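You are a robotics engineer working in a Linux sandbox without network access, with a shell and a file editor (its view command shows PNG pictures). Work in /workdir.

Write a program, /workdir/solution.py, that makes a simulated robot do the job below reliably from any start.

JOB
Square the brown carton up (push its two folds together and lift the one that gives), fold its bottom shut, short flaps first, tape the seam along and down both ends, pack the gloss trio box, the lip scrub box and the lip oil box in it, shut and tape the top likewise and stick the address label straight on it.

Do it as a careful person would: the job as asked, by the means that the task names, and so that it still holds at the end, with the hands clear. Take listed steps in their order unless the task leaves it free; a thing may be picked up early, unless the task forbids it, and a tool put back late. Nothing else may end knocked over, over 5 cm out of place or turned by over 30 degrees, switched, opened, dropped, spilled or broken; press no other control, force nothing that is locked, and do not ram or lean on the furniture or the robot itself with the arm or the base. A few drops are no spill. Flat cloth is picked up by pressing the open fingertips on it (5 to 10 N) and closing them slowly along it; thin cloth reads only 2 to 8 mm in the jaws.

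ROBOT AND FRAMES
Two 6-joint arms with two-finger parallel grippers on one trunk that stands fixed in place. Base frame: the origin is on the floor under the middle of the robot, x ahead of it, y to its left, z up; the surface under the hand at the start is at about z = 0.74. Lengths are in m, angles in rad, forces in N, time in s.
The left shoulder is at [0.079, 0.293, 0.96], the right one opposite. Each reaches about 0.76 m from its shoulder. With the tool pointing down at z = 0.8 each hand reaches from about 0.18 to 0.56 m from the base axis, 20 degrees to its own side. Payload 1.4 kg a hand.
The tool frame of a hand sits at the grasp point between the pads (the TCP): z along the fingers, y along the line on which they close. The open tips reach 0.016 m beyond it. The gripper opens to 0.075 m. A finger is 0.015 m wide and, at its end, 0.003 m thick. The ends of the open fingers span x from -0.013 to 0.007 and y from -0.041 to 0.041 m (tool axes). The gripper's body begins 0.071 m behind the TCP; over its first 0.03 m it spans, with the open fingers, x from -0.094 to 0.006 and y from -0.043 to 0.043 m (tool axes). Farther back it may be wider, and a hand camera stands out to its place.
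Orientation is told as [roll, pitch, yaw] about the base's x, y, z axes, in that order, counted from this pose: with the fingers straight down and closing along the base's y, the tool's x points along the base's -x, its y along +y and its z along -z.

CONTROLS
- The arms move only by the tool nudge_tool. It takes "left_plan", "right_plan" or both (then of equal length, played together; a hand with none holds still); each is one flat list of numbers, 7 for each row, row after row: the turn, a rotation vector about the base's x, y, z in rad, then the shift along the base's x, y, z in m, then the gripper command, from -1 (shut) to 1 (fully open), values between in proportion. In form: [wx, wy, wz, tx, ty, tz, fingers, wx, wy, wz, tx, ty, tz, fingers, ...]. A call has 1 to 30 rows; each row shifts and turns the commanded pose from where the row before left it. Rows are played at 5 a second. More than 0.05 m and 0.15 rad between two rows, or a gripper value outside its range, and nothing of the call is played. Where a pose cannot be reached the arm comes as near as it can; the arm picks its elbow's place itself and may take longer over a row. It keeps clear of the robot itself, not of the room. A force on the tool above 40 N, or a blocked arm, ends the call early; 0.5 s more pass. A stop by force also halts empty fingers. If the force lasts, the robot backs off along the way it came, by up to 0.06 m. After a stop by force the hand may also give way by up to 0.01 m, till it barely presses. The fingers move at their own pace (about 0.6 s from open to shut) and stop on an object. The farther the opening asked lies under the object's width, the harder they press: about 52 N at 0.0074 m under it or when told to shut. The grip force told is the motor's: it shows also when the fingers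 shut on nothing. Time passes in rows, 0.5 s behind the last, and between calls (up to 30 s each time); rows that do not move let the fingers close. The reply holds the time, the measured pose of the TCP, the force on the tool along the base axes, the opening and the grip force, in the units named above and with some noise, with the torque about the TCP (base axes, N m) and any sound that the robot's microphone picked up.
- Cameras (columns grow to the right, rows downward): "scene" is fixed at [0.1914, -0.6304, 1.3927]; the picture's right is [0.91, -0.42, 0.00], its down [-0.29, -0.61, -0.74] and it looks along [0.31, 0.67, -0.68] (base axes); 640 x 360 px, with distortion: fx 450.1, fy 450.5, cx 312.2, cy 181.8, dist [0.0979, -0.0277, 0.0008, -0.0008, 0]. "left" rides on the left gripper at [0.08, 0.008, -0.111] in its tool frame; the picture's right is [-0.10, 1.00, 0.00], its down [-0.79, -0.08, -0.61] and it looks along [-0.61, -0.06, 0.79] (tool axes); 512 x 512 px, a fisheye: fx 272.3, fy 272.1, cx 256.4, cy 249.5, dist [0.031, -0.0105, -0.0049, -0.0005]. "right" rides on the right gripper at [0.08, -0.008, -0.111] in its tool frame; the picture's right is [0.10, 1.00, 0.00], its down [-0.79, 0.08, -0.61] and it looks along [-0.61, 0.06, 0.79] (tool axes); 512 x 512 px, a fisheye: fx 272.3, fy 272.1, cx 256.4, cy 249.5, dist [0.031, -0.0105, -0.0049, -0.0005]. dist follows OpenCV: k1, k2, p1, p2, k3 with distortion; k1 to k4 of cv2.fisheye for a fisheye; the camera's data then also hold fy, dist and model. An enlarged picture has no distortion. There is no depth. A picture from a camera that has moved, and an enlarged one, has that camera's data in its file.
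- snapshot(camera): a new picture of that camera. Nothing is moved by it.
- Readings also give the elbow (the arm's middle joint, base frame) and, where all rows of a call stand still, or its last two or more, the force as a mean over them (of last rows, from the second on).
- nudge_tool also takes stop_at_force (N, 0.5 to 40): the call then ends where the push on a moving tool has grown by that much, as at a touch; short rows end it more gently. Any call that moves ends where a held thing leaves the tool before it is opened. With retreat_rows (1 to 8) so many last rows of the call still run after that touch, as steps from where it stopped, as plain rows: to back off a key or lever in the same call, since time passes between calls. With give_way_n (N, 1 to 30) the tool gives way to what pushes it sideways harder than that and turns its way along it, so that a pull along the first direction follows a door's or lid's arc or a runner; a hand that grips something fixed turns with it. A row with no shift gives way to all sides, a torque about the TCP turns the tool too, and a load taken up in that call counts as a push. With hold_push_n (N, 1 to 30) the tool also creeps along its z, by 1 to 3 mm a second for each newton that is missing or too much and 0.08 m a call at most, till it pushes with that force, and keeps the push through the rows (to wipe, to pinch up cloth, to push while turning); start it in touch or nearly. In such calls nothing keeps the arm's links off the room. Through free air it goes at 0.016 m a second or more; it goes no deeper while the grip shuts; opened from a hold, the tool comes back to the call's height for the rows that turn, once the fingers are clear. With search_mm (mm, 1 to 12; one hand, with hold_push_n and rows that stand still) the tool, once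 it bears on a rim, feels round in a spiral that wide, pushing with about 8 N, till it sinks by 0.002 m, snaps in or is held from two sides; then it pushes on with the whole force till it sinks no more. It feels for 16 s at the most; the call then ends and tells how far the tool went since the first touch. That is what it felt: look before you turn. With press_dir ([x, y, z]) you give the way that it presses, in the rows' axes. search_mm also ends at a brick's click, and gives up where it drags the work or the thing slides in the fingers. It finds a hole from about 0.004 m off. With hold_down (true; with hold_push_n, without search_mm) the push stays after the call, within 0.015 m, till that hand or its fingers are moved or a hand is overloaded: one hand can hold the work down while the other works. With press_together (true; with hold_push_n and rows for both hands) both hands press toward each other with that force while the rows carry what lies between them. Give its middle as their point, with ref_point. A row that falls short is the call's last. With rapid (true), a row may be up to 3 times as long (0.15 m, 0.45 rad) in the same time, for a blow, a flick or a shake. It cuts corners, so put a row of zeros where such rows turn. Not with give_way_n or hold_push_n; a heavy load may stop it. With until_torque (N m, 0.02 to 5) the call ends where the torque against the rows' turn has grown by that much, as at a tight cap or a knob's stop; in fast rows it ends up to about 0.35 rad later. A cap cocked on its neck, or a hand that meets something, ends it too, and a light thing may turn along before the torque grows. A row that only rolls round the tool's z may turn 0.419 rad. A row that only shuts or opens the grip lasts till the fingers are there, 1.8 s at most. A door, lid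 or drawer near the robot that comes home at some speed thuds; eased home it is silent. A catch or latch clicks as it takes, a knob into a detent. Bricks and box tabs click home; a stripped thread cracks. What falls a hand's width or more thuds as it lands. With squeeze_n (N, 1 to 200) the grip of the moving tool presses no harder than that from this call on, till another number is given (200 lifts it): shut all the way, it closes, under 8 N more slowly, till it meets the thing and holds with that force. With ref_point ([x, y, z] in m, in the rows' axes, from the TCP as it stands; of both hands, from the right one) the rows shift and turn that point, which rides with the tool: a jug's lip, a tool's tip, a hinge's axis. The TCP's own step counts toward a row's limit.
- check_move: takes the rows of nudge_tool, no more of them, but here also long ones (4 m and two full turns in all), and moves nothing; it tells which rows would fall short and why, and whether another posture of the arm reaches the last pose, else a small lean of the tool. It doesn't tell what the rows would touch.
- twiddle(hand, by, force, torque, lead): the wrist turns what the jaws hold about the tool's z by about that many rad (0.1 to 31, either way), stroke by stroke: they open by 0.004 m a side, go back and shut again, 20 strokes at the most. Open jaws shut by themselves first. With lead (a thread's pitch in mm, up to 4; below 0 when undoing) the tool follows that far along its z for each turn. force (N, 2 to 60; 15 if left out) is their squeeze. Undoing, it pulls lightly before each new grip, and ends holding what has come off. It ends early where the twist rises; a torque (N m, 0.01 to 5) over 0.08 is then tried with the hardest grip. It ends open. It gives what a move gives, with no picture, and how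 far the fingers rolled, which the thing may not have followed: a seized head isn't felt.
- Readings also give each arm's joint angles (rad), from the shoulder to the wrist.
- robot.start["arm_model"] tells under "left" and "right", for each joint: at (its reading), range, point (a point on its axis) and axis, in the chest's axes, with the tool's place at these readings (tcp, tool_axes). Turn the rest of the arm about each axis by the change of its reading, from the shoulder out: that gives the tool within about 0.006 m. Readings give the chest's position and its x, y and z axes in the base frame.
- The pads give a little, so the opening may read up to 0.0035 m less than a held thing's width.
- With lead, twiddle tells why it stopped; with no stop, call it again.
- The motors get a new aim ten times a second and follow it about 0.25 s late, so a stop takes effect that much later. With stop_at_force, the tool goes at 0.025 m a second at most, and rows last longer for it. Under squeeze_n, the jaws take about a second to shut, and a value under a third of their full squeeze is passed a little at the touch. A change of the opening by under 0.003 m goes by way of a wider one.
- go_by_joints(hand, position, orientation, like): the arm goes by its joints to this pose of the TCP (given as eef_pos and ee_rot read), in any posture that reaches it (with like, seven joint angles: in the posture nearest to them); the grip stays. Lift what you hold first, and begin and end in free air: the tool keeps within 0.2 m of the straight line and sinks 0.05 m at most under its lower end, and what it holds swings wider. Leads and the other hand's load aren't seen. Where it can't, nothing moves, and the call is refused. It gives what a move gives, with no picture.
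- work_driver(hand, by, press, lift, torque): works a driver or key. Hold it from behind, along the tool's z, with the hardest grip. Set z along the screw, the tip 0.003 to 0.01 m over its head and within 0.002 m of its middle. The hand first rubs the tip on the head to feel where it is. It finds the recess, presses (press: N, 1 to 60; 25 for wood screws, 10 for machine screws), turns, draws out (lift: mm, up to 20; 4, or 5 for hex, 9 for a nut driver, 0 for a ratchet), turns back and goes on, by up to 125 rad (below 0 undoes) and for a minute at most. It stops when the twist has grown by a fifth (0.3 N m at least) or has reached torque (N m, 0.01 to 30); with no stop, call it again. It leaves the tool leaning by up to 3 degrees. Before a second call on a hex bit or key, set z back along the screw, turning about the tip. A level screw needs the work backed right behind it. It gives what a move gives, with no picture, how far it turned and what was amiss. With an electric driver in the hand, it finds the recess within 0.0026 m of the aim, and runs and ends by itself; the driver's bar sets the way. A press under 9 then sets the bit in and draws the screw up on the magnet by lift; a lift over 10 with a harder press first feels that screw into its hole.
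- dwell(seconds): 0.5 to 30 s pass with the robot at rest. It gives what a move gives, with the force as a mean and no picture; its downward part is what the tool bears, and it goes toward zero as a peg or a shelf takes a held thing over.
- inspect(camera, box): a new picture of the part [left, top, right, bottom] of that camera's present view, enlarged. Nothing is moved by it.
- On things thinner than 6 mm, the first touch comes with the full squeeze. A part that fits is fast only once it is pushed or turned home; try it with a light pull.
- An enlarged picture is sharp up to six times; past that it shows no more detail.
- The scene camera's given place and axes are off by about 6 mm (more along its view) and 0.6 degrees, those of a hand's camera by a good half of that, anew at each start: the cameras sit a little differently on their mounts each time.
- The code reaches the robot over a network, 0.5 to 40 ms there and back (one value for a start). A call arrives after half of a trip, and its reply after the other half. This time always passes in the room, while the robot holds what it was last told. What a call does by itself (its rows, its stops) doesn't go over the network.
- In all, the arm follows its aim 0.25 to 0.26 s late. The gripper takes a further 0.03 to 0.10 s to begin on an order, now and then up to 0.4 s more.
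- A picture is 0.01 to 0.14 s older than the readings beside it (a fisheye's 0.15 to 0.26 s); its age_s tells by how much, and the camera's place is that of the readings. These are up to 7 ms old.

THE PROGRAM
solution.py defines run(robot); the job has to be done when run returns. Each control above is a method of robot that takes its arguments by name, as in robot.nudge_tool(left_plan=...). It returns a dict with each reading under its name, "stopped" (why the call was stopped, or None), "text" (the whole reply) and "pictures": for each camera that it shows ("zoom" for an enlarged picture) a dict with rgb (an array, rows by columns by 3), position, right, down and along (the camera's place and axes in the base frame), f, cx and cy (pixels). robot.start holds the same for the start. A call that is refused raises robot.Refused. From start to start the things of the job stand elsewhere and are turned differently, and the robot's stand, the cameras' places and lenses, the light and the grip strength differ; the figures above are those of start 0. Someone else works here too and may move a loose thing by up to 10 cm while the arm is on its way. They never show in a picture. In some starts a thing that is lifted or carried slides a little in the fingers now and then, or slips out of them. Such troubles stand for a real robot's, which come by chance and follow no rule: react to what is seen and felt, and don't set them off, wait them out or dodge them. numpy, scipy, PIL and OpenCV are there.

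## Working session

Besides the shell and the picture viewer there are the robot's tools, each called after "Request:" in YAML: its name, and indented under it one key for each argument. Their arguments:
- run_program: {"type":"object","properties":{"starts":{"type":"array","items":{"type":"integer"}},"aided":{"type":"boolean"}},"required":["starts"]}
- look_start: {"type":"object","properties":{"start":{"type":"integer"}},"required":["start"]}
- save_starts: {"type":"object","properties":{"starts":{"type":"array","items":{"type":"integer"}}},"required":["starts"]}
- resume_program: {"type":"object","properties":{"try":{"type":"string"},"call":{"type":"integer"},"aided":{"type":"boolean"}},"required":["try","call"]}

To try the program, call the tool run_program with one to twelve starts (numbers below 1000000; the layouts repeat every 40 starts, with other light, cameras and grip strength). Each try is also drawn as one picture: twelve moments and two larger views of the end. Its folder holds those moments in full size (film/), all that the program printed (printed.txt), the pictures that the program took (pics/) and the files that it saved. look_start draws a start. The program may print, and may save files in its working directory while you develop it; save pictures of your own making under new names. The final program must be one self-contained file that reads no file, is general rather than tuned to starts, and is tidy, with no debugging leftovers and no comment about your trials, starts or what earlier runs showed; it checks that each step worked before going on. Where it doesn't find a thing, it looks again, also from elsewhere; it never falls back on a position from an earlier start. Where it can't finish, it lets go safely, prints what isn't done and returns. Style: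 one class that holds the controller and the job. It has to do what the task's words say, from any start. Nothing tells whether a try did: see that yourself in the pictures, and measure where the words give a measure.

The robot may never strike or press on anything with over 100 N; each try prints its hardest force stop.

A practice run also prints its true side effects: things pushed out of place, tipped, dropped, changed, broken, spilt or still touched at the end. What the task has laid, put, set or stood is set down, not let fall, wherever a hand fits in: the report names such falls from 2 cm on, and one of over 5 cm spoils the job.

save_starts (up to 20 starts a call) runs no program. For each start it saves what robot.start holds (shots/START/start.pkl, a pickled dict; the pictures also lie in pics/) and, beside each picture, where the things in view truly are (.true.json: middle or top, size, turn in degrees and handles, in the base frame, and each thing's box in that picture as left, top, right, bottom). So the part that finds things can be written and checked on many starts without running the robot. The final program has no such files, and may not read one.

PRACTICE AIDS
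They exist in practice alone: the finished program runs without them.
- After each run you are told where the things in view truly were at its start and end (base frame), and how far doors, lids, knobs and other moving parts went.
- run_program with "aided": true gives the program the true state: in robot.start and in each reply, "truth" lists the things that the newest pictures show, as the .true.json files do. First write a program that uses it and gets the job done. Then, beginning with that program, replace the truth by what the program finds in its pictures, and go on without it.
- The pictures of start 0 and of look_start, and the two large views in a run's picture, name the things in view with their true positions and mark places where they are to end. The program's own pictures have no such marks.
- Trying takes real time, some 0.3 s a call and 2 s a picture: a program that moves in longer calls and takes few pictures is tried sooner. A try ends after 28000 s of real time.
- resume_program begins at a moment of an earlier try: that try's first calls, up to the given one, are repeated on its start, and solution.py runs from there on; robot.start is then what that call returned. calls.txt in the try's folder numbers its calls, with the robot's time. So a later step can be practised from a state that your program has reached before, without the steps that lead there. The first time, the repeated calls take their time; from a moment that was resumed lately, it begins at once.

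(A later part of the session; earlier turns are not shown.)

Request:
run_program:
  starts: [361,362,364,365,367,368,370,371,372,374,375,376]
  aided: true

```text
start 361: the program ran to its end; ended at 872 s after 401 calls; force stops 0; side effects: tape gun is still touched; picture: runs/061_start361/film.png
truly, at the start (base frame, m): brown carton middle [0.484, -0.186, 0.742], turned -53.0 degrees; gloss trio box middle [0.476, 0.091, 0.753], turned -19.0 degrees; brown carton inside top [0.448, -0.213, 0.823], turned -53.0 degrees; lip scrub box middle [0.491, 0.247, 0.76], turned -56.0 degrees; lip oil box middle [0.536, 0.359, 0.756], turned -99.0 degrees; address label middle [0.639, 0.096, 0.815], turned -99.0 degrees; brown carton left bottom flap middle [0.396, -0.216, 0.748], turned to 0.0 degrees (shut 90.0, open 0.0); brown carton front bottom flap middle [0.411, -0.242, 0.742], turned to 0.0 degrees (shut 90.0, open 0.0); brown carton left wall middle [0.465, -0.162, 0.748], turned to 2.0 degrees (shut 90.0, open 0.0); brown carton left top flap middle [0.535, -0.109, 0.748], turned to 0.0 degrees (shut 90.0, open 0.0); brown carton front top flap middle [0.556, -0.131, 0.742], turned to 0.0 degrees (shut 90.0, open 0.0); label feeder middle [0.664, 0.092, 0.777], turned -99.0 degrees; brown carton back bottom flap middle [0.508, -0.369, 0.751], turned to 0.0 degrees (shut 90.0, open 0.0); brown carton back wall middle [0.581, -0.313, 0.751], turned to 178.0 degrees (shut 90.0, open 0.0); brown carton right bottom flap middle [0.53, -0.39, 0.745], turned to -0.0 degrees (shut 90.0, open 0.0); brown carton right wall middle [0.599, -0.337, 0.745], turned to 2.0 degrees (shut 90.0, open 0.0)
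truly, at the end (base frame, m): brown carton middle [0.372, -0.14, 0.871], turned -31.0 degrees; gloss trio box middle [0.352, 0.266, 0.753], turned -8.0 degrees; lip scrub box middle [0.491, 0.247, 0.76], turned -56.0 degrees; lip oil box middle [0.536, 0.359, 0.756], turned -99.0 degrees; address label middle [0.639, 0.096, 0.815], turned -99.0 degrees; red tape gun middle [0.536, -0.578, 0.789], turned -5.0 degrees; brown carton left wall middle [0.32, -0.014, 0.871], turned to 87.6 degrees (shut 90.0, open 0.0); brown carton left bottom flap middle [0.354, -0.036, 0.915], turned to 94.5 degrees (shut 90.0, open 0.0); brown carton back bottom flap middle [0.445, -0.029, 0.948], turned to 50.2 degrees (shut 90.0, open 0.0); brown carton back wall middle [0.461, -0.002, 0.871], turned to 92.4 degrees (shut 90.0, open 0.0); brown carton left top flap middle [0.32, -0.014, 0.784], turned to 0.1 degrees (shut 90.0, open 0.0); pink t-shirt middle [0.534, -0.966, 0.781]; brown carton back top flap middle [0.461, -0.002, 0.78], turned to 0.0 degrees (shut 90.0, open 0.0); brown carton front bottom flap middle [0.388, -0.113, 0.948], turned to 49.9 degrees (shut 90.0, open 0.0); brown carton right bottom flap middle [0.479, -0.106, 0.916], turned to 93.5 degrees (shut 90.0, open 0.0)
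truly, parts that move: brown carton left bottom flap turns from 90 (shut) to 0 (open) degrees: 0 at the start, 0 to 156.2 on the way, 94.5 at the end; brown carton front bottom flap turns from 90 (shut) to 0 (open) degrees: 0 at the start, -0.3 to 87.3 on the way, 49.9 at the end; brown carton left wall turns from 90 (shut) to 0 (open) degrees: 2 at the start, 2 to 135 on the way, 87.6 at the end; brown carton left top flap turns from 90 (shut) to 0 (open) degrees: 0 at the start, 0 to 0.1 on the way, 0.1 at the end; brown carton front top flap turns from 90 (shut) to 0 (open) degrees: 0 at the start, -0.6 to 1.2 on the way, 1.1 at the end; brown carton back bottom flap turns from 90 (shut) to 0 (open) degrees: 0 at the start, -4.4 to 88.4 on the way, 50.2 at the end; brown carton back wall turns from 90 (shut) to 0 (open) degrees: 178 at the start, 45 to 178 on the way, 92.4 at the end; brown carton right bottom flap turns from 90 (shut) to 0 (open) degrees: -0 at the start, -0 to 154.6 on the way, 93.5 at the end
Trying to make room: the gloss trio box is not in the jaws.
Trying to square the carton up: a hand has slipped off its fold.
Trying to square the carton up: a hand has slipped off its fold.
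Trying to square the carton up: a hand has slipped off its fold.
Trying to tape the bottom: the tape gun meets something on its way down.
Not done: tape the bottom; turn the carton over; pack the gloss trio box; pack the lip scrub box; pack the lip oil box; fold the top's short flaps; fold the top's long flaps; tape the top; put the tape gun back; stick the label on

start 362: the program ran to its end; ended at 1868 s after 827 calls; force stops 0; side effects: none; picture: runs/061_start362/film.png
truly, at the start (base frame, m): gloss trio box middle [0.502, 0.077, 0.753], turned -14.0 degrees; brown carton inside top [0.423, -0.163, 0.823], turned -111.0 degrees; lip scrub box middle [0.272, 0.04, 0.76], turned -80.0 degrees; lip oil box middle [0.38, 0.081, 0.756], turned -100.0 degrees; address label middle [0.539, 0.219, 0.815], turned -78.0 degrees; brown carton left bottom flap middle [0.394, -0.12, 0.748], turned to 0.0 degrees (shut 90.0, open 0.0); brown carton front bottom flap middle [0.379, -0.146, 0.742], turned to 0.0 degrees (shut 90.0, open 0.0); brown carton back bottom flap middle [0.322, -0.296, 0.751], turned to 0.0 degrees (shut 90.0, open 0.0); brown carton left wall middle [0.475, -0.151, 0.748], turned to 2.0 degrees (shut 90.0, open 0.0); brown carton right bottom flap middle [0.315, -0.325, 0.745], turned to -0.0 degrees (shut 90.0, open 0.0); label feeder middle [0.565, 0.224, 0.777], turned -78.0 degrees; brown carton back wall middle [0.407, -0.328, 0.751], turned to 178.0 degrees (shut 90.0, open 0.0); brown carton right wall middle [0.396, -0.357, 0.745], turned to 2.0 degrees (shut 90.0, open 0.0); brown carton left top flap middle [0.557, -0.183, 0.748], turned to 0.0 degrees (shut 90.0, open 0.0); brown carton front top flap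 middle [0.55, -0.212, 0.742], turned to 0.0 degrees (shut 90.0, open 0.0); brown carton back top flap middle [0.492, -0.361, 0.751], turned to 0.0 degrees (shut 90.0, open 0.0)
truly, at the end (base frame, m): brown carton middle [0.372, -0.114, 0.792], turned 149.0 degrees; address label middle [0.432, -0.015, 0.845], turned -121.0 degrees; red tape gun middle [0.451, -0.562, 0.769], turned -7.0 degrees; brown carton right wall middle [0.316, 0.016, 0.792], turned to 87.6 degrees (shut 90.0, open 0.0); label feeder middle [0.565, 0.224, 0.777], turned -78.0 degrees; brown carton back top flap middle [0.43, -0.006, 0.843], turned to 90.3 degrees (shut 90.0, open 0.0); brown carton front top flap middle [0.393, -0.079, 0.843], turned to 90.2 degrees (shut 90.0, open 0.0); brown carton left top flap middle [0.472, -0.081, 0.837], turned to 92.5 degrees (shut 90.0, open 0.0); brown carton left wall middle [0.507, -0.1, 0.792], turned to 87.6 degrees (shut 90.0, open 0.0); brown carton front bottom flap middle [0.393, -0.079, 0.742], turned to 90.0 degrees (shut 90.0, open 0.0)
truly, parts that move: brown carton left bottom flap turns from 90 (shut) to 0 (open) degrees: 0 at the start, 0 to 157.1 on the way, 89.7 at the end; brown carton front bottom flap turns from 90 (shut) to 0 (open) degrees: 0 at the start, -1.9 to 90.4 on the way, 90 at the end; brown carton back bottom flap turns from 90 (shut) to 0 (open) degrees: 0 at the start, -4.5 to 90.4 on the way, 90 at the end; brown carton left wall turns from 90 (shut) to 0 (open) degrees: 2 at the start, 2 to 130.6 on the way, 87.6 at the end; brown carton right bottom flap turns from 90 (shut) to 0 (open) degrees: -0 at the start, -0.1 to 155.3 on the way, 89.7 at the end; brown carton back wall turns from 90 (shut)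 to 0 (open) degrees: 178 at the start, 49.4 to 178 on the way, 92.4 at the end; brown carton right wall turns from 90 (shut) to 0 (open) degrees: 2 at the start, 2 to 130.6 on the way, 87.6 at the end; brown carton left top flap turns from 90 (shut) to 0 (open) degrees: 0 at the start, -0.6 to 152.8 on the way, 92.5 at the end
Trying to square the carton up: a hand has slipped off its fold.
Trying to pack the lip oil box: the lip oil box is not seen in the carton.

start 364: the program ran to its end; ended at 1021 s after 470 calls; force stops 0; side effects: none; picture: runs/061_start364/film.png
truly, at the start (base frame, m): brown carton middle [0.47, -0.092, 0.742], turned -60.0 degrees; gloss trio box middle [0.403, 0.26, 0.753], turned 95.0 degrees; brown carton inside top [0.432, -0.115, 0.823], turned -60.0 degrees; lip scrub box middle [0.525, 0.157, 0.76], turned 168.0 degrees; lip oil box middle [0.62, 0.085, 0.756], turned -116.0 degrees; address label middle [0.681, 0.262, 0.815], turned -69.0 degrees; brown carton left bottom flap middle [0.38, -0.11, 0.748], turned to 0.0 degrees (shut 90.0, open 0.0); brown carton left wall middle [0.455, -0.066, 0.748], turned to 2.0 degrees (shut 90.0, open 0.0); brown carton front bottom flap middle [0.391, -0.138, 0.742], turned to 0.0 degrees (shut 90.0, open 0.0); brown carton left top flap middle [0.531, -0.022, 0.748], turned to 0.0 degrees (shut 90.0, open 0.0); brown carton front top flap middle [0.549, -0.046, 0.742], turned to 0.0 degrees (shut 90.0, open 0.0); brown carton back bottom flap middle [0.472, -0.276, 0.751], turned to 0.0 degrees (shut 90.0, open 0.0); brown carton back wall middle [0.551, -0.231, 0.751], turned to 178.0 degrees (shut 90.0, open 0.0)
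truly, at the end (base frame, m): brown carton middle [0.422, -0.075, 0.871], turned -31.0 degrees; gloss trio box middle [0.403, 0.26, 0.753], turned 95.0 degrees; brown carton inside top [0.463, -0.005, 0.916], turned -31.0 degrees; lip scrub box middle [0.372, 0.376, 0.76], turned -76.0 degrees; lip oil box middle [0.484, 0.361, 0.756], turned 9.0 degrees; address label middle [0.681, 0.262, 0.815], turned -69.0 degrees; brown carton left wall middle [0.37, 0.051, 0.871], turned to 87.8 degrees (shut 90.0, open 0.0); brown carton left bottom flap middle [0.404, 0.029, 0.915], turned to 94.5 degrees (shut 90.0, open 0.0); brown carton back bottom flap middle [0.489, 0.028, 0.922], turned to 90.3 degrees (shut 90.0, open 0.0); brown carton back wall middle [0.51, 0.063, 0.871], turned to 92.2 degrees (shut 90.0, open 0.0); brown carton left top flap middle [0.37, 0.051, 0.784], turned to 1.1 degrees (shut 90.0, open 0.0); brown carton front bottom flap middle [0.442, -0.04, 0.922], turned to 90.2 degrees (shut 90.0, open 0.0); brown carton back top flap middle [0.51, 0.062, 0.78], turned to 0.7 degrees (shut 90.0, open 0.0); brown carton right bottom flap middle [0.528, -0.041, 0.916], turned to 92.8 degrees (shut 90.0, open 0.0); brown carton front top flap middle [0.422, -0.074, 0.78], turned to 1.2 degrees (shut 90.0, open 0.0); brown carton right wall middle [0.562, -0.063, 0.871], turned to 87.8 degrees (shut 90.0, open 0.0)
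truly, parts that move: brown carton left bottom flap turns from 90 (shut) to 0 (open) degrees: 0 at the start, 0 to 156.2 on the way, 94.5 at the end; brown carton left wall turns from 90 (shut) to 0 (open) degrees: 2 at the start, 2 to 135 on the way, 87.8 at the end; brown carton front bottom flap turns from 90 (shut) to 0 (open) degrees: 0 at the start, -0.9 to 90.4 on the way, 90.2 at the end; brown carton left top flap turns from 90 (shut) to 0 (open) degrees: 0 at the start, 0 to 1.3 on the way, 1.1 at the end; brown carton front top flap turns from 90 (shut) to 0 (open) degrees: 0 at the start, -0.5 to 2.9 on the way, 1.2 at the end; brown carton back bottom flap turns from 90 (shut) to 0 (open) degrees: 0 at the start, -4.8 to 90.4 on the way, 90.3 at the end; brown carton back wall turns from 90 (shut) to 0 (open) degrees: 178 at the start, 45 to 178 on the way, 92.2 at the end; brown carton back top flap turns from 90 (shut) to 0 (open) degrees: 0 at the start, -1.2 to 2.9 on the way, 0.7 at the end
Trying to tape the bottom: a move was stopped (stopped in row 11 (right hand): the held thing left the tool; the commanded pose is now the measured one).
Trying to tape the bottom: a move was stopped (stopped in row 2 (left hand): the arm was blocked (hand on something outside); the commanded pose is now the measured one).
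Trying to tape the bottom: an arm cannot follow its way.
Trying to tape the bottom: a move was stopped (stopped in row 20 (right hand): the held thing left the tool; the commanded pose is now the measured one).
Not done: tape the bottom; turn the carton over; pack the gloss trio box; pack the lip scrub box; pack the lip oil box; fold the top's short flaps; fold the top's long flaps; tape the top; put the tape gun back; stick the label on

start 365: the program ran to its end; ended at 1733 s after 759 calls; force stops 0; side effects: none; picture: runs/061_start365/film.png
truly, at the start (base frame, m): gloss trio box middle [0.425, 0.046, 0.753], turned -35.0 degrees; brown carton inside top [0.413, -0.134, 0.823], turned -98.0 degrees; lip scrub box middle [0.273, 0.024, 0.76], turned 167.0 degrees; lip oil box middle [0.445, 0.183, 0.756], turned 49.0 degrees; address label middle [0.593, 0.163, 0.815], turned -66.0 degrees; brown carton front bottom flap middle [0.366, -0.127, 0.742], turned to 0.0 degrees (shut 90.0, open 0.0); brown carton left bottom flap middle [0.375, -0.098, 0.748], turned to 0.0 degrees (shut 90.0, open 0.0); brown carton back bottom flap middle [0.343, -0.285, 0.751], turned to 0.0 degrees (shut 90.0, open 0.0); brown carton left wall middle [0.461, -0.111, 0.748], turned to 2.0 degrees (shut 90.0, open 0.0); brown carton back wall middle [0.434, -0.299, 0.751], turned to 178.0 degrees (shut 90.0, open 0.0); brown carton right bottom flap middle [0.343, -0.316, 0.745], turned to -0.0 degrees (shut 90.0, open 0.0); brown carton right wall middle [0.43, -0.329, 0.745], turned to 2.0 degrees (shut 90.0, open 0.0); brown carton left top flap middle [0.548, -0.123, 0.748], turned to 0.0 degrees (shut 90.0, open 0.0); brown carton front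 top flap middle [0.547, -0.153, 0.742], turned to 0.0 degrees (shut 90.0, open 0.0); brown carton back top flap middle [0.524, -0.312, 0.751], turned to 0.0 degrees (shut 90.0, open 0.0); label feeder middle [0.617, 0.174, 0.777], turned -66.0 degrees
truly, at the end (base frame, m): brown carton middle [0.388, -0.176, 0.792], turned 147.0 degrees; address label middle [0.445, -0.075, 0.845], turned -123.0 degrees; red tape gun middle [0.442, -0.47, 0.769], turned 1.0 degrees; brown carton front top flap middle [0.41, -0.142, 0.843], turned to 90.2 degrees (shut 90.0, open 0.0); brown carton left top flap middle [0.491, -0.145, 0.839], turned to 90.0 degrees (shut 90.0, open 0.0); brown carton right top flap middle [0.371, -0.068, 0.839], turned to 90.9 degrees (shut 90.0, open 0.0); brown carton right wall middle [0.337, -0.046, 0.792], turned to 89.6 degrees (shut 90.0, open 0.0); label feeder middle [0.617, 0.174, 0.777], turned -66.0 degrees; brown carton front bottom flap middle [0.41, -0.142, 0.742], turned to 90.0 degrees (shut 90.0, open 0.0); brown carton back top flap middle [0.453, -0.072, 0.843], turned to 90.3 degrees (shut 90.0, open 0.0); brown carton left wall middle [0.526, -0.167, 0.792], turned to 89.6 degrees (shut 90.0, open 0.0); brown carton back wall middle [0.475, -0.037, 0.792], turned to 90.4 degrees (shut 90.0, open 0.0)
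truly, parts that move: brown carton front bottom flap turns from 90 (shut) to 0 (open) degrees: 0 at the start, -1.6 to 90.4 on the way, 90 at the end; brown carton left bottom flap turns from 90 (shut) to 0 (open) degrees: 0 at the start, 0 to 153.9 on the way, 89.7 at the end; brown carton back bottom flap turns from 90 (shut) to 0 (open) degrees: 0 at the start, -2.8 to 90.4 on the way, 90 at the end; brown carton left wall turns from 90 (shut) to 0 (open) degrees: 2 at the start, 2 to 133.6 on the way, 89.6 at the end; brown carton back wall turns from 90 (shut) to 0 (open) degrees: 178 at the start, 46.4 to 178 on the way, 90.4 at the end; brown carton right bottom flap turns from 90 (shut) to 0 (open) degrees: -0 at the start, -0.1 to 154.9 on the way, 89.7 at the end; brown carton right wall turns from 90 (shut) to 0 (open) degrees: 2 at the start, 2 to 133.6 on the way, 89.6 at the end; brown carton left top flap turns from 90 (shut) to 0 (open) degrees: 0 at the start, -0.2 to 137.1 on the way, 90 at the end
Trying to pack the lip oil box: the lip oil box is not seen in the carton.

start 367: the program ran to its end; ended at 2026 s after 862 calls; force stops 0; side effects: none; picture: runs/061_start367/film.png
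truly, at the start (base frame, m): brown carton middle [0.437, -0.112, 0.742], turned -62.0 degrees; gloss trio box middle [0.34, 0.234, 0.753], turned -166.0 degrees; brown carton inside top [0.398, -0.133, 0.823], turned -62.0 degrees; lip scrub box middle [0.363, 0.123, 0.76], turned 21.0 degrees; lip oil box middle [0.479, 0.126, 0.756], turned 138.0 degrees; address label middle [0.59, 0.166, 0.815], turned -86.0 degrees; brown carton left bottom flap middle [0.346, -0.126, 0.748], turned to 0.0 degrees (shut 90.0, open 0.0); brown carton front bottom flap middle [0.357, -0.155, 0.742], turned to 0.0 degrees (shut 90.0, open 0.0); brown carton left wall middle [0.423, -0.085, 0.748], turned to 2.0 degrees (shut 90.0, open 0.0); brown carton left top flap middle [0.5, -0.044, 0.748], turned to 0.0 degrees (shut 90.0, open 0.0); label feeder middle [0.616, 0.168, 0.777], turned -86.0 degrees; brown carton front top flap middle [0.518, -0.068, 0.742], turned to 0.0 degrees (shut 90.0, open 0.0); brown carton back bottom flap middle [0.432, -0.296, 0.751], turned to 0.0 degrees (shut 90.0, open 0.0); brown carton back wall middle [0.513, -0.253, 0.751], turned to 178.0 degrees (shut 90.0, open 0.0); brown carton right bottom flap middle [0.45, -0.32, 0.745], turned to -0.0 degrees (shut 90.0, open 0.0); brown carton right wall middle [0.527, -0.279, 0.745], turned to 2.0 degrees (shut 90.0, open 0.0)
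truly, at the end (base frame, m): brown carton middle [0.38, -0.125, 0.792], turned 148.0 degrees; address label middle [0.433, -0.022, 0.845], turned -122.0 degrees; red tape gun middle [0.488, -0.536, 0.769], turned 8.0 degrees; brown carton right wall middle [0.326, 0.005, 0.792], turned to 87.7 degrees (shut 90.0, open 0.0); brown carton back top flap middle [0.44, -0.018, 0.843], turned to 90.2 degrees (shut 90.0, open 0.0); brown carton back wall middle [0.462, 0.017, 0.792], turned to 92.3 degrees (shut 90.0, open 0.0); brown carton front top flap middle [0.401, -0.091, 0.843], turned to 90.1 degrees (shut 90.0, open 0.0); label feeder middle [0.616, 0.168, 0.777], turned -86.0 degrees; brown carton left top flap middle [0.48, -0.093, 0.839], turned to 89.9 degrees (shut 90.0, open 0.0); brown carton left wall middle [0.515, -0.114, 0.792], turned to 87.7 degrees (shut 90.0, open 0.0); brown carton front bottom flap middle [0.401, -0.091, 0.742], turned to 90.0 degrees (shut 90.0, open 0.0)
truly, parts that move: brown carton left bottom flap turns from 90 (shut) to 0 (open) degrees: 0 at the start, 0 to 155.3 on the way, 89.7 at the end; brown carton front bottom flap turns from 90 (shut) to 0 (open) degrees: 0 at the start, -38.6 to 90.4 on the way, 90 at the end; brown carton left wall turns from 90 (shut) to 0 (open) degrees: 2 at the start, 2 to 135 on the way, 87.7 at the end; brown carton left top flap turns from 90 (shut) to 0 (open) degrees: 0 at the start, -0.4 to 146.6 on the way, 89.9 at the end; brown carton front top flap turns from 90 (shut) to 0 (open) degrees: 0 at the start, -31.7 to 90.3 on the way, 90.1 at the end; brown carton back bottom flap turns from 90 (shut) to 0 (open) degrees: 0 at the start, -17.9 to 90.3 on the way, 90 at the end;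 brown carton back wall turns from 90 (shut) to 0 (open) degrees: 178 at the start, 45 to 178 on the way, 92.3 at the end; brown carton right bottom flap turns from 90 (shut) to 0 (open) degrees: -0 at the start, -0 to 150.5 on the way, 89.7 at the end
Trying to tape the bottom: the tape gun has slipped out of the jaws.
Trying to tape the bottom: a move was stopped (stopped in row 2 (right hand): the held thing left the tool; the commanded pose is now the measured one).
Trying to pack the gloss trio box: a move was stopped (stopped in row 10 (left hand): the held thing left the tool; the commanded pose is now the measured one).

start 368: the program ran to its end; ended at 1764 s after 771 calls; force stops 0; side effects: none; picture: runs/061_start368/film.png
truly, at the start (base frame, m): brown carton middle [0.407, -0.22, 0.742], turned -120.0 degrees; gloss trio box middle [0.462, 0.332, 0.753], turned -105.0 degrees; brown carton inside top [0.369, -0.198, 0.823], turned -120.0 degrees; lip scrub box middle [0.434, 0.039, 0.76], turned -53.0 degrees; lip oil box middle [0.261, 0.144, 0.756], turned 89.0 degrees; address label middle [0.542, 0.126, 0.815], turned -80.0 degrees; brown carton left bottom flap middle [0.346, -0.15, 0.748], turned to 0.0 degrees (shut 90.0, open 0.0); brown carton front bottom flap middle [0.328, -0.175, 0.742], turned to 0.0 degrees (shut 90.0, open 0.0); brown carton left wall middle [0.422, -0.193, 0.748], turned to 2.0 degrees (shut 90.0, open 0.0); brown carton back bottom flap middle [0.249, -0.314, 0.751], turned to 0.0 degrees (shut 90.0, open 0.0); label feeder middle [0.568, 0.131, 0.777], turned -80.0 degrees; brown carton right bottom flap middle [0.238, -0.342, 0.745], turned to -0.0 degrees (shut 90.0, open 0.0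); brown carton back wall middle [0.329, -0.359, 0.751], turned to 178.0 degrees (shut 90.0, open 0.0); brown carton left top flap middle [0.498, -0.237, 0.748], turned to 0.0 degrees (shut 90.0, open 0.0); brown carton front top flap middle [0.487, -0.265, 0.742], turned to 0.0 degrees (shut 90.0, open 0.0); brown carton right wall middle [0.314, -0.385, 0.745], turned to 2.0 degrees (shut 90.0, open 0.0)
truly, at the end (base frame, m): brown carton middle [0.366, -0.185, 0.792], turned 148.0 degrees; address label middle [0.428, -0.08, 0.845], turned -121.0 degrees; red tape gun middle [0.419, -0.564, 0.769], turned 16.0 degrees; brown carton front top flap middle [0.388, -0.15, 0.843], turned to 90.2 degrees (shut 90.0, open 0.0); brown carton left top flap middle [0.467, -0.153, 0.836], turned to 93.8 degrees (shut 90.0, open 0.0); label feeder middle [0.57, 0.133, 0.777], turned -81.0 degrees; brown carton right top flap middle [0.348, -0.075, 0.839], turned to 90.0 degrees (shut 90.0, open 0.0); brown carton left wall middle [0.502, -0.173, 0.792], turned to 87.7 degrees (shut 90.0, open 0.0); brown carton front bottom flap middle [0.388, -0.15, 0.742], turned to 90.0 degrees (shut 90.0, open 0.0); brown carton back top flap middle [0.427, -0.078, 0.843], turned to 90.3 degrees (shut 90.0, open 0.0); brown carton right wall middle [0.313, -0.054, 0.792], turned to 87.7 degrees (shut 90.0, open 0.0); brown carton back wall middle [0.449, -0.043, 0.792], turned to 92.3 degrees (shut 90.0, open 0.0); brown carton back bottom flap middle [0.427, -0.078, 0.742], turned to 90.0 degrees (shut 90.0, open 0.0)
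truly, parts that move: brown carton left bottom flap turns from 90 (shut) to 0 (open) degrees: 0 at the start, 0 to 150 on the way, 89.7 at the end; brown carton front bottom flap turns from 90 (shut) to 0 (open) degrees: 0 at the start, -2 to 90.4 on the way, 90 at the end; brown carton left wall turns from 90 (shut) to 0 (open) degrees: 2 at the start, 2 to 135 on the way, 87.7 at the end; brown carton back bottom flap turns from 90 (shut) to 0 (open) degrees: 0 at the start, -4.6 to 90.4 on the way, 90 at the end; brown carton right bottom flap turns from 90 (shut) to 0 (open) degrees: -0 at the start, -0 to 157.5 on the way, 89.7 at the end; brown carton back wall turns from 90 (shut) to 0 (open) degrees: 178 at the start, 45 to 178 on the way, 92.3 at the end; brown carton left top flap turns from 90 (shut) to 0 (open) degrees: 0 at the start, -0.3 to 155 on the way, 93.8 at the end; brown carton front top flap turns from 90 (shut) to 0 (open) degrees: 0 at the start, -33.3 to 90.4 on the way, 90.2 at the end
Trying to stick the label on: the label is not seen on the carton.

start 370: the program ran to its end; ended at 1729 s after 771 calls; force stops 1, the hardest at 40 N; side effects: none; picture: runs/061_start370/film.png
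truly, at the start (base frame, m): brown carton middle [0.389, -0.069, 0.742], turned -89.0 degrees; gloss trio box middle [0.301, 0.167, 0.753], turned -110.0 degrees; brown carton inside top [0.345, -0.07, 0.823], turned -89.0 degrees; lip scrub box middle [0.567, 0.394, 0.76], turned 127.0 degrees; lip oil box middle [0.407, 0.194, 0.756], turned -105.0 degrees; address label middle [0.583, 0.23, 0.815], turned -104.0 degrees; brown carton left bottom flap middle [0.301, -0.041, 0.748], turned to 0.0 degrees (shut 90.0, open 0.0); brown carton front bottom flap middle [0.298, -0.071, 0.742], turned to 0.0 degrees (shut 90.0, open 0.0); brown carton left wall middle [0.389, -0.039, 0.748], turned to 2.0 degrees (shut 90.0, open 0.0); brown carton back bottom flap middle [0.301, -0.231, 0.751], turned to 0.0 degrees (shut 90.0, open 0.0); brown carton back wall middle [0.392, -0.229, 0.751], turned to 178.0 degrees (shut 90.0, open 0.0); brown carton right bottom flap middle [0.305, -0.261, 0.745], turned to -0.0 degrees (shut 90.0, open 0.0); brown carton left top flap middle [0.476, -0.037, 0.748], turned to 0.0 degrees (shut 90.0, open 0.0); brown carton front top flap middle [0.481, -0.067, 0.742], turned to 0.0 degrees (shut 90.0, open 0.0); brown carton right wall middle [0.393, -0.259, 0.745], turned to 2.0 degrees (shut 90.0, open 0.0); brown carton back top flap middle [0.484, -0.227, 0.751], turned to 0.0 degrees (shut 90.0, open 0.0)
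truly, at the end (base frame, m): brown carton middle [0.374, -0.104, 0.792], turned 149.0 degrees; address label middle [0.43, -0.005, 0.845], turned -120.0 degrees; red tape gun middle [0.439, -0.491, 0.769], turned 0.0 degrees; brown carton right wall middle [0.317, 0.025, 0.792], turned to 87.7 degrees (shut 90.0, open 0.0); brown carton back top flap middle [0.432, 0.005, 0.843], turned to 90.3 degrees (shut 90.0, open 0.0); brown carton back wall middle [0.452, 0.04, 0.792], turned to 92.3 degrees (shut 90.0, open 0.0); brown carton front top flap middle [0.395, -0.069, 0.843], turned to 90.2 degrees (shut 90.0, open 0.0); label feeder middle [0.608, 0.223, 0.777], turned -104.0 degrees; brown carton left top flap middle [0.474, -0.07, 0.838], turned to 91.2 degrees (shut 90.0, open 0.0); brown carton left wall middle [0.51, -0.089, 0.792], turned to 87.7 degrees (shut 90.0, open 0.0); brown carton front bottom flap middle [0.395, -0.069, 0.742], turned to 90.0 degrees (shut 90.0, open 0.0)
truly, parts that move: brown carton left bottom flap turns from 90 (shut) to 0 (open) degrees: 0 at the start, 0 to 154.3 on the way, 89.7 at the end; brown carton front bottom flap turns from 90 (shut) to 0 (open) degrees: 0 at the start, -1.5 to 90.4 on the way, 90 at the end; brown carton left wall turns from 90 (shut) to 0 (open) degrees: 2 at the start, 2 to 135 on the way, 87.7 at the end; brown carton back bottom flap turns from 90 (shut) to 0 (open) degrees: 0 at the start, -4.2 to 90.4 on the way, 90 at the end; brown carton back wall turns from 90 (shut) to 0 (open) degrees: 178 at the start, 45 to 178 on the way, 92.3 at the end; brown carton right bottom flap turns from 90 (shut) to 0 (open) degrees: -0 at the start, -0 to 155.9 on the way, 89.7 at the end; brown carton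 left top flap turns from 90 (shut) to 0 (open) degrees: 0 at the start, -0.6 to 150.5 on the way, 91.2 at the end; brown carton front top flap turns from 90 (shut) to 0 (open) degrees: 0 at the start, -31 to 90.4 on the way, 90.2 at the end
Trying to square the carton up: a move was stopped (stopped in row 1 (right hand): the force on the tool passed its limit at 40 N (the readings are from after the stop); the commanded pose is now the measured one).

start 371: the program ran to its end; ended at 1823 s after 788 calls; force stops 1, the hardest at 40 N; side effects: none; picture: runs/061_start371/film.png
truly, at the start (base frame, m): gloss trio box middle [0.366, -0.014, 0.753], turned -43.0 degrees; brown carton inside top [0.431, -0.224, 0.823], turned -119.0 degrees; lip scrub box middle [0.389, 0.259, 0.76], turned 33.0 degrees; lip oil box middle [0.551, 0.024, 0.756], turned 43.0 degrees; address label middle [0.634, 0.184, 0.815], turned -109.0 degrees; brown carton left bottom flap middle [0.408, -0.177, 0.748], turned to 0.0 degrees (shut 90.0, open 0.0); brown carton front bottom flap middle [0.39, -0.201, 0.742], turned to 0.0 degrees (shut 90.0, open 0.0); brown carton left wall middle [0.484, -0.219, 0.748], turned to 2.0 degrees (shut 90.0, open 0.0); brown carton back bottom flap middle [0.313, -0.342, 0.751], turned to 0.0 degrees (shut 90.0, open 0.0); brown carton back wall middle [0.393, -0.385, 0.751], turned to 178.0 degrees (shut 90.0, open 0.0); brown carton right bottom flap middle [0.302, -0.37, 0.745], turned to -0.0 degrees (shut 90.0, open 0.0); brown carton left top flap middle [0.561, -0.261, 0.748], turned to 0.0 degrees (shut 90.0, open 0.0); brown carton right wall middle [0.379, -0.412, 0.745], turned to 2.0 degrees (shut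 90.0, open 0.0); brown carton front top flap middle [0.55, -0.289, 0.742], turned to 0.0 degrees (shut 90.0, open 0.0); brown carton back top flap middle [0.473, -0.429, 0.751], turned to 0.0 degrees (shut 90.0, open 0.0); brown carton right top flap middle [0.456, -0.454, 0.745], turned to -0.0 degrees (shut 90.0, open 0.0)
truly, at the end (base frame, m): brown carton middle [0.385, -0.116, 0.792], turned 149.0 degrees; address label middle [0.442, -0.02, 0.845], turned -121.0 degrees; brown carton right top flap middle [0.365, -0.006, 0.839], turned to 90.6 degrees (shut 90.0, open 0.0); brown carton right wall middle [0.329, 0.014, 0.792], turned to 87.6 degrees (shut 90.0, open 0.0); brown carton back top flap middle [0.443, -0.007, 0.843], turned to 90.3 degrees (shut 90.0, open 0.0); red tape gun middle [0.488, -0.552, 0.769], turned -11.0 degrees; brown carton back wall middle [0.464, 0.027, 0.792], turned to 92.4 degrees (shut 90.0, open 0.0); brown carton front top flap middle [0.406, -0.081, 0.843], turned to 90.2 degrees (shut 90.0, open 0.0); brown carton left top flap middle [0.485, -0.083, 0.836], turned to 93.7 degrees (shut 90.0, open 0.0); label feeder middle [0.659, 0.176, 0.777], turned -109.0 degrees; brown carton left wall middle [0.52, -0.102, 0.792], turned to 87.6 degrees (shut 90.0, open 0.0); brown carton front bottom flap middle [0.406, -0.081, 0.742], turned to 90.0 degrees (shut 90.0, open 0.0)
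truly, parts that move: brown carton left bottom flap turns from 90 (shut) to 0 (open) degrees: 0 at the start, -0.9 to 156.8 on the way, 89.7 at the end; brown carton front bottom flap turns from 90 (shut) to 0 (open) degrees: 0 at the start, -1.6 to 90.4 on the way, 90 at the end; brown carton left wall turns from 90 (shut) to 0 (open) degrees: 2 at the start, 2 to 131.4 on the way, 87.6 at the end; brown carton back bottom flap turns from 90 (shut) to 0 (open) degrees: 0 at the start, -5.4 to 90.4 on the way, 90 at the end; brown carton back wall turns from 90 (shut) to 0 (open) degrees: 178 at the start, 48.6 to 178 on the way, 92.4 at the end; brown carton right bottom flap turns from 90 (shut) to 0 (open) degrees: -0 at the start, -0 to 155.7 on the way, 89.7 at the end; brown carton left top flap turns from 90 (shut) to 0 (open) degrees: 0 at the start, -0.5 to 155.2 on the way, 93.7 at the end; brown carton right wall turns from 90 (shut) to 0 (open) degrees: 2 at the start, 2 to 131.4 on the way, 87.6 at the end
Trying to square the carton up: a move was stopped (stopped in row 8 (right hand): the force on the tool passed its limit at 40 N (the readings are from after the stop); the commanded pose is now the measured one).
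Trying to tape the top: a move was stopped (stopped in row 30 (right hand): the arm was blocked; the commanded pose is now the measured one).

start 372: the program ran to its end; ended at 1977 s after 882 calls; force stops 0; side effects: none; picture: runs/061_start372/film.png
truly, at the start (base frame, m): gloss trio box middle [0.253, -0.016, 0.753], turned -151.0 degrees; brown carton inside top [0.426, -0.106, 0.823], turned -125.0 degrees; lip scrub box middle [0.378, 0.294, 0.76], turned 49.0 degrees; lip oil box middle [0.533, 0.29, 0.756], turned 59.0 degrees; address label middle [0.537, 0.074, 0.815], turned -78.0 degrees; brown carton back bottom flap middle [0.296, -0.21, 0.751], turned to 0.0 degrees (shut 90.0, open 0.0); brown carton back wall middle [0.371, -0.262, 0.751], turned to 178.0 degrees (shut 90.0, open 0.0); brown carton right bottom flap middle [0.282, -0.237, 0.745], turned to -0.0 degrees (shut 90.0, open 0.0); brown carton front bottom flap middle [0.388, -0.079, 0.742], turned to 0.0 degrees (shut 90.0, open 0.0); brown carton right wall middle [0.354, -0.287, 0.745], turned to 2.0 degrees (shut 90.0, open 0.0); brown carton left bottom flap middle [0.408, -0.056, 0.748], turned to 0.0 degrees (shut 90.0, open 0.0); brown carton left wall middle [0.48, -0.106, 0.748], turned to 2.0 degrees (shut 90.0, open 0.0); brown carton back top flap middle [0.446, -0.314, 0.751], turned to 0.0 degrees (shut 90.0, open 0.0); brown carton right top flap middle [0.426, -0.337, 0.745], turned to -0.0 degrees (shut 90.0, open 0.0); brown carton front top flap middle [0.538, -0.183, 0.742], turned to 0.0 degrees (shut 90.0, open 0.0); brown carton left top flap middle [0.552, -0.156, 0.748], turned to 0.0 degrees (shut 90.0, open 0.0)
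truly, at the end (base frame, m): brown carton middle [0.36, -0.245, 0.792], turned 149.0 degrees; address label middle [0.42, -0.143, 0.845], turned -121.0 degrees; brown carton front top flap middle [0.382, -0.21, 0.843], turned to 90.2 degrees (shut 90.0, open 0.0); brown carton left top flap middle [0.461, -0.212, 0.839], turned to 90.0 degrees (shut 90.0, open 0.0); red tape gun middle [0.414, -0.557, 0.769], turned 3.0 degrees; brown carton right top flap middle [0.34, -0.135, 0.838], turned to 91.0 degrees (shut 90.0, open 0.0); brown carton back top flap middle [0.42, -0.137, 0.843], turned to 90.3 degrees (shut 90.0, open 0.0); brown carton left wall middle [0.496, -0.232, 0.792], turned to 87.9 degrees (shut 90.0, open 0.0); brown carton right wall middle [0.305, -0.115, 0.792], turned to 87.9 degrees (shut 90.0, open 0.0); label feeder middle [0.563, 0.08, 0.777], turned -78.0 degrees; brown carton back bottom flap middle [0.42, -0.137, 0.742], turned to 90.0 degrees (shut 90.0, open 0.0); brown carton back wall middle [0.441, -0.102, 0.792], turned to 92.1 degrees (shut 90.0, open 0.0)
truly, parts that move: brown carton back bottom flap turns from 90 (shut) to 0 (open) degrees: 0 at the start, -4 to 90.4 on the way, 90 at the end; brown carton back wall turns from 90 (shut) to 0 (open) degrees: 178 at the start, 45 to 178 on the way, 92.1 at the end; brown carton right bottom flap turns from 90 (shut) to 0 (open) degrees: -0 at the start, -0 to 153.7 on the way, 89.7 at the end; brown carton front bottom flap turns from 90 (shut) to 0 (open) degrees: 0 at the start, -1.3 to 90.4 on the way, 90 at the end; brown carton right wall turns from 90 (shut) to 0 (open) degrees: 2 at the start, 2 to 135 on the way, 87.9 at the end; brown carton left bottom flap turns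 from 90 (shut) to 0 (open) degrees: 0 at the start, 0 to 155.2 on the way, 89.7 at the end; brown carton left wall turns from 90 (shut) to 0 (open) degrees: 2 at the start, 2 to 135 on the way, 87.9 at the end; brown carton back top flap turns from 90 (shut) to 0 (open) degrees: 0 at the start, -28.1 to 90.3 on the way, 90.3 at the end
Trying to tape the bottom: the tape gun is held up.
Trying to tape the bottom: the tape gun is held up.

start 374: the program ran to its end; ended at 1766 s after 773 calls; force stops 0; side effects: none; picture: runs/061_start374/film.png
truly, at the start (base frame, m): gloss trio box middle [0.375, 0.044, 0.753], turned 27.0 degrees; brown carton inside top [0.484, -0.18, 0.823], turned -121.0 degrees; lip scrub box middle [0.483, 0.262, 0.76], turned 103.0 degrees; lip oil box middle [0.364, 0.238, 0.756], turned -40.0 degrees; address label middle [0.628, 0.11, 0.815], turned -95.0 degrees; brown carton front bottom flap middle [0.444, -0.156, 0.742], turned to 0.0 degrees (shut 90.0, open 0.0); brown carton left bottom flap middle [0.462, -0.132, 0.748], turned to 0.0 degrees (shut 90.0, open 0.0); brown carton back bottom flap middle [0.362, -0.294, 0.751], turned to 0.0 degrees (shut 90.0, open 0.0); brown carton right bottom flap middle [0.351, -0.322, 0.745], turned to -0.0 degrees (shut 90.0, open 0.0); brown carton left wall middle [0.538, -0.176, 0.748], turned to 2.0 degrees (shut 90.0, open 0.0); brown carton back wall middle [0.441, -0.34, 0.751], turned to 178.0 degrees (shut 90.0, open 0.0); brown carton right wall middle [0.426, -0.366, 0.745], turned to 2.0 degrees (shut 90.0, open 0.0); label feeder middle [0.654, 0.108, 0.777], turned -95.0 degrees; brown carton left top flap middle [0.613, -0.221, 0.748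], turned to 0.0 degrees (shut 90.0, open 0.0); brown carton front top flap middle [0.601, -0.249, 0.742], turned to 0.0 degrees (shut 90.0, open 0.0); brown carton back top flap middle [0.52, -0.386, 0.751], turned to 0.0 degrees (shut 90.0, open 0.0)
truly, at the end (base frame, m): brown carton middle [0.364, -0.141, 0.792], turned 150.0 degrees; address label middle [0.418, -0.035, 0.845], turned -120.0 degrees; brown carton right top flap middle [0.342, -0.032, 0.839], turned to 90.3 degrees (shut 90.0, open 0.0); brown carton front top flap middle [0.384, -0.106, 0.843], turned to 90.1 degrees (shut 90.0, open 0.0); red tape gun middle [0.481, -0.586, 0.769], turned 11.0 degrees; brown carton right wall middle [0.306, -0.013, 0.792], turned to 87.8 degrees (shut 90.0, open 0.0); brown carton back top flap middle [0.421, -0.033, 0.843], turned to 90.1 degrees (shut 90.0, open 0.0); brown carton back wall middle [0.442, 0.003, 0.792], turned to 92.2 degrees (shut 90.0, open 0.0); brown carton left top flap middle [0.463, -0.107, 0.838], turned to 91.0 degrees (shut 90.0, open 0.0); brown carton left wall middle [0.499, -0.126, 0.792], turned to 87.8 degrees (shut 90.0, open 0.0); label feeder middle [0.654, 0.108, 0.777], turned -95.0 degrees
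truly, parts that move: brown carton front bottom flap turns from 90 (shut) to 0 (open) degrees: 0 at the start, -1.6 to 90.5 on the way, 90 at the end; brown carton left bottom flap turns from 90 (shut) to 0 (open) degrees: 0 at the start, 0 to 158.2 on the way, 89.7 at the end; brown carton back bottom flap turns from 90 (shut) to 0 (open) degrees: 0 at the start, -4.3 to 90.4 on the way, 90 at the end; brown carton right bottom flap turns from 90 (shut) to 0 (open) degrees: -0 at the start, -0 to 154.7 on the way, 89.7 at the end; brown carton left wall turns from 90 (shut) to 0 (open) degrees: 2 at the start, 2 to 135 on the way, 87.8 at the end; brown carton back wall turns from 90 (shut) to 0 (open) degrees: 178 at the start, 45 to 178 on the way, 92.2 at the end; brown carton right wall turns from 90 (shut) to 0 (open) degrees: 2 at the start, 2 to 135 on the way, 87.8 at the end; brown carton left top flap turns from 90 (shut) to 0 (open) degrees: 0 at the start, -0.3 to 150.5 on the way, 91 at the end
Trying to square the carton up: a hand has slipped off its fold.
Trying to square the carton up: a hand has slipped off its fold.

start 375: the program ran to its end; ended at 1523 s after 628 calls; force stops 0; side effects: none; picture: runs/061_start375/film.png
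truly, at the start (base frame, m): brown carton middle [0.325, -0.1, 0.742], turned -110.0 degrees; gloss trio box middle [0.364, 0.097, 0.753], turned 31.0 degrees; brown carton inside top [0.283, -0.085, 0.823], turned -110.0 degrees; lip scrub box middle [0.436, 0.309, 0.76], turned -126.0 degrees; lip oil box middle [0.268, 0.234, 0.756], turned -141.0 degrees; address label middle [0.484, 0.148, 0.815], turned -96.0 degrees; label feeder middle [0.51, 0.145, 0.777], turned -96.0 degrees; brown carton left bottom flap middle [0.253, -0.042, 0.748], turned to 0.0 degrees (shut 90.0, open 0.0); brown carton left wall middle [0.335, -0.071, 0.748], turned to 2.0 degrees (shut 90.0, open 0.0); brown carton front bottom flap middle [0.239, -0.069, 0.742], turned to 0.0 degrees (shut 90.0, open 0.0); brown carton left top flap middle [0.417, -0.101, 0.748], turned to 0.0 degrees (shut 90.0, open 0.0); brown carton front top flap middle [0.411, -0.131, 0.742], turned to 0.0 degrees (shut 90.0, open 0.0); brown carton back bottom flap middle [0.185, -0.22, 0.751], turned to 0.0 degrees (shut 90.0, open 0.0); brown carton back wall middle [0.271, -0.25, 0.751], turned to 178.0 degrees (shut 90.0, open 0.0); brown carton right bottom flap middle [0.179, -0.249, 0.745], turned to -0.0 degrees (shut 90.0, open 0.0); brown carton right wall middle [0.261, -0.279, 0.745], turned to 2.0 degrees (shut 90.0, open 0.0)
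truly, at the end (base frame, m): brown carton middle [0.382, -0.172, 0.792], turned 149.0 degrees; lip scrub box middle [0.406, -0.129, 0.793], turned -32.0 degrees; address label middle [0.484, 0.148, 0.815], turned -96.0 degrees; red tape gun middle [0.432, -0.534, 0.786], turned 50.0 degrees; brown carton front top flap middle [0.397, -0.147, 0.871], turned to 46.7 degrees (shut 90.0, open 0.0); label feeder middle [0.51, 0.145, 0.777], turned -96.0 degrees; brown carton left top flap middle [0.482, -0.139, 0.84], turned to 88.7 degrees (shut 90.0, open 0.0); brown carton back top flap middle [0.445, -0.055, 0.871], turned to 47.5 degrees (shut 90.0, open 0.0); brown carton right top flap middle [0.361, -0.063, 0.839], turned to 90.1 degrees (shut 90.0, open 0.0); brown carton right wall middle [0.326, -0.043, 0.793], turned to 87.8 degrees (shut 90.0, open 0.0); brown carton left wall middle [0.517, -0.158, 0.793], turned to 87.8 degrees (shut 90.0, open 0.0); brown carton back wall middle [0.461, -0.029, 0.793], turned to 92.2 degrees (shut 90.0, open 0.0); brown carton left bottom flap middle [0.482, -0.138, 0.746], turned to 89.7 degrees (shut 90.0, open 0.0)
truly, parts that move: brown carton left bottom flap turns from 90 (shut) to 0 (open) degrees: 0 at the start, 0 to 150.6 on the way, 89.7 at the end; brown carton left wall turns from 90 (shut) to 0 (open) degrees: 2 at the start, 2 to 134.2 on the way, 87.8 at the end; brown carton front bottom flap turns from 90 (shut) to 0 (open) degrees: 0 at the start, -2.1 to 90.4 on the way, 89.9 at the end; brown carton left top flap turns from 90 (shut) to 0 (open) degrees: 0 at the start, -2.4 to 146.7 on the way, 88.7 at the end; brown carton front top flap turns from 90 (shut) to 0 (open) degrees: 0 at the start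, -29.2 to 82.3 on the way, 46.7 at the end; brown carton back bottom flap turns from 90 (shut) to 0 (open) degrees: 0 at the start, -3.2 to 90.3 on the way, 89.9 at the end; brown carton back wall turns from 90 (shut) to 0 (open) degrees: 178 at the start, 45.8 to 178 on the way, 92.2 at the end; brown carton right bottom flap turns from 90 (shut) to 0 (open) degrees: -0 at the start, -0 to 152.1 on the way, 89.7 at the end
Trying to tape the top: a move was stopped (stopped in row 30 (right hand): the arm was blocked; the commanded pose is now the measured one).
Not done: tape the top; put the tape gun back; stick the label on

start 376: the program ran to its end; ended at 2076 s after 921 calls; force stops 0; side effects: none; picture: runs/061_start376/film.png
truly, at the start (base frame, m): gloss trio box middle [0.435, 0.261, 0.753], turned 22.0 degrees; brown carton inside top [0.507, -0.119, 0.823], turned -114.0 degrees; lip scrub box middle [0.511, 0.168, 0.76], turned -63.0 degrees; lip oil box middle [0.696, 0.362, 0.756], turned -158.0 degrees; address label middle [0.691, 0.124, 0.815], turned -106.0 degrees; brown carton front bottom flap middle [0.464, -0.1, 0.742], turned to 0.0 degrees (shut 90.0, open 0.0); brown carton back bottom flap middle [0.399, -0.246, 0.751], turned to 0.0 degrees (shut 90.0, open 0.0); brown carton left bottom flap middle [0.48, -0.074, 0.748], turned to 0.0 degrees (shut 90.0, open 0.0); brown carton right bottom flap middle [0.39, -0.275, 0.745], turned to -0.0 degrees (shut 90.0, open 0.0); brown carton back wall middle [0.482, -0.283, 0.751], turned to 178.0 degrees (shut 90.0, open 0.0); brown carton left wall middle [0.56, -0.11, 0.748], turned to 2.0 degrees (shut 90.0, open 0.0)
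truly, at the end (base frame, m): brown carton middle [0.416, -0.121, 0.792], turned 146.0 degrees; address label middle [0.472, -0.021, 0.845], turned -123.0 degrees; brown carton right top flap middle [0.401, -0.011, 0.839], turned to 90.0 degrees (shut 90.0, open 0.0); brown carton right wall middle [0.366, 0.011, 0.792], turned to 87.9 degrees (shut 90.0, open 0.0); brown carton back top flap middle [0.48, -0.016, 0.843], turned to 90.3 degrees (shut 90.0, open 0.0); brown carton back wall middle [0.503, 0.018, 0.792], turned to 92.1 degrees (shut 90.0, open 0.0); red tape gun middle [0.52, -0.567, 0.769], turned 4.0 degrees; brown carton front top flap middle [0.439, -0.087, 0.843], turned to 90.3 degrees (shut 90.0, open 0.0); brown carton left top flap middle [0.518, -0.092, 0.837], turned to 93.5 degrees (shut 90.0, open 0.0)
truly, parts that move: brown carton front bottom flap turns from 90 (shut) to 0 (open) degrees: 0 at the start, -1.3 to 90.5 on the way, 90 at the end; brown carton back bottom flap turns from 90 (shut) to 0 (open) degrees: 0 at the start, -4.3 to 90.5 on the way, 90 at the end; brown carton left bottom flap turns from 90 (shut) to 0 (open) degrees: 0 at the start, 0 to 156.2 on the way, 89.7 at the end; brown carton right bottom flap turns from 90 (shut) to 0 (open) degrees: -0 at the start, -0 to 158.3 on the way, 89.7 at the end; brown carton back wall turns from 90 (shut) to 0 (open) degrees: 178 at the start, 45 to 178 on the way, 92.1 at the end; brown carton left wall turns from 90 (shut) to 0 (open) degrees: 2 at the start, 2 to 135 on the way, 87.9 at the end; brown carton back top flap turns from 90 (shut) to 0 (open) degrees: 0 at the start, -28 to 90.3 on the way, 90.3 at the end; brown carton front top flap turns from 90 (shut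) to 0 (open) degrees: 0 at the start, -32.4 to 90.4 on the way, 90.3 at the end
Trying to tape the bottom: the tape gun is held up.
Trying to tape the bottom: the tape gun is held up.
```

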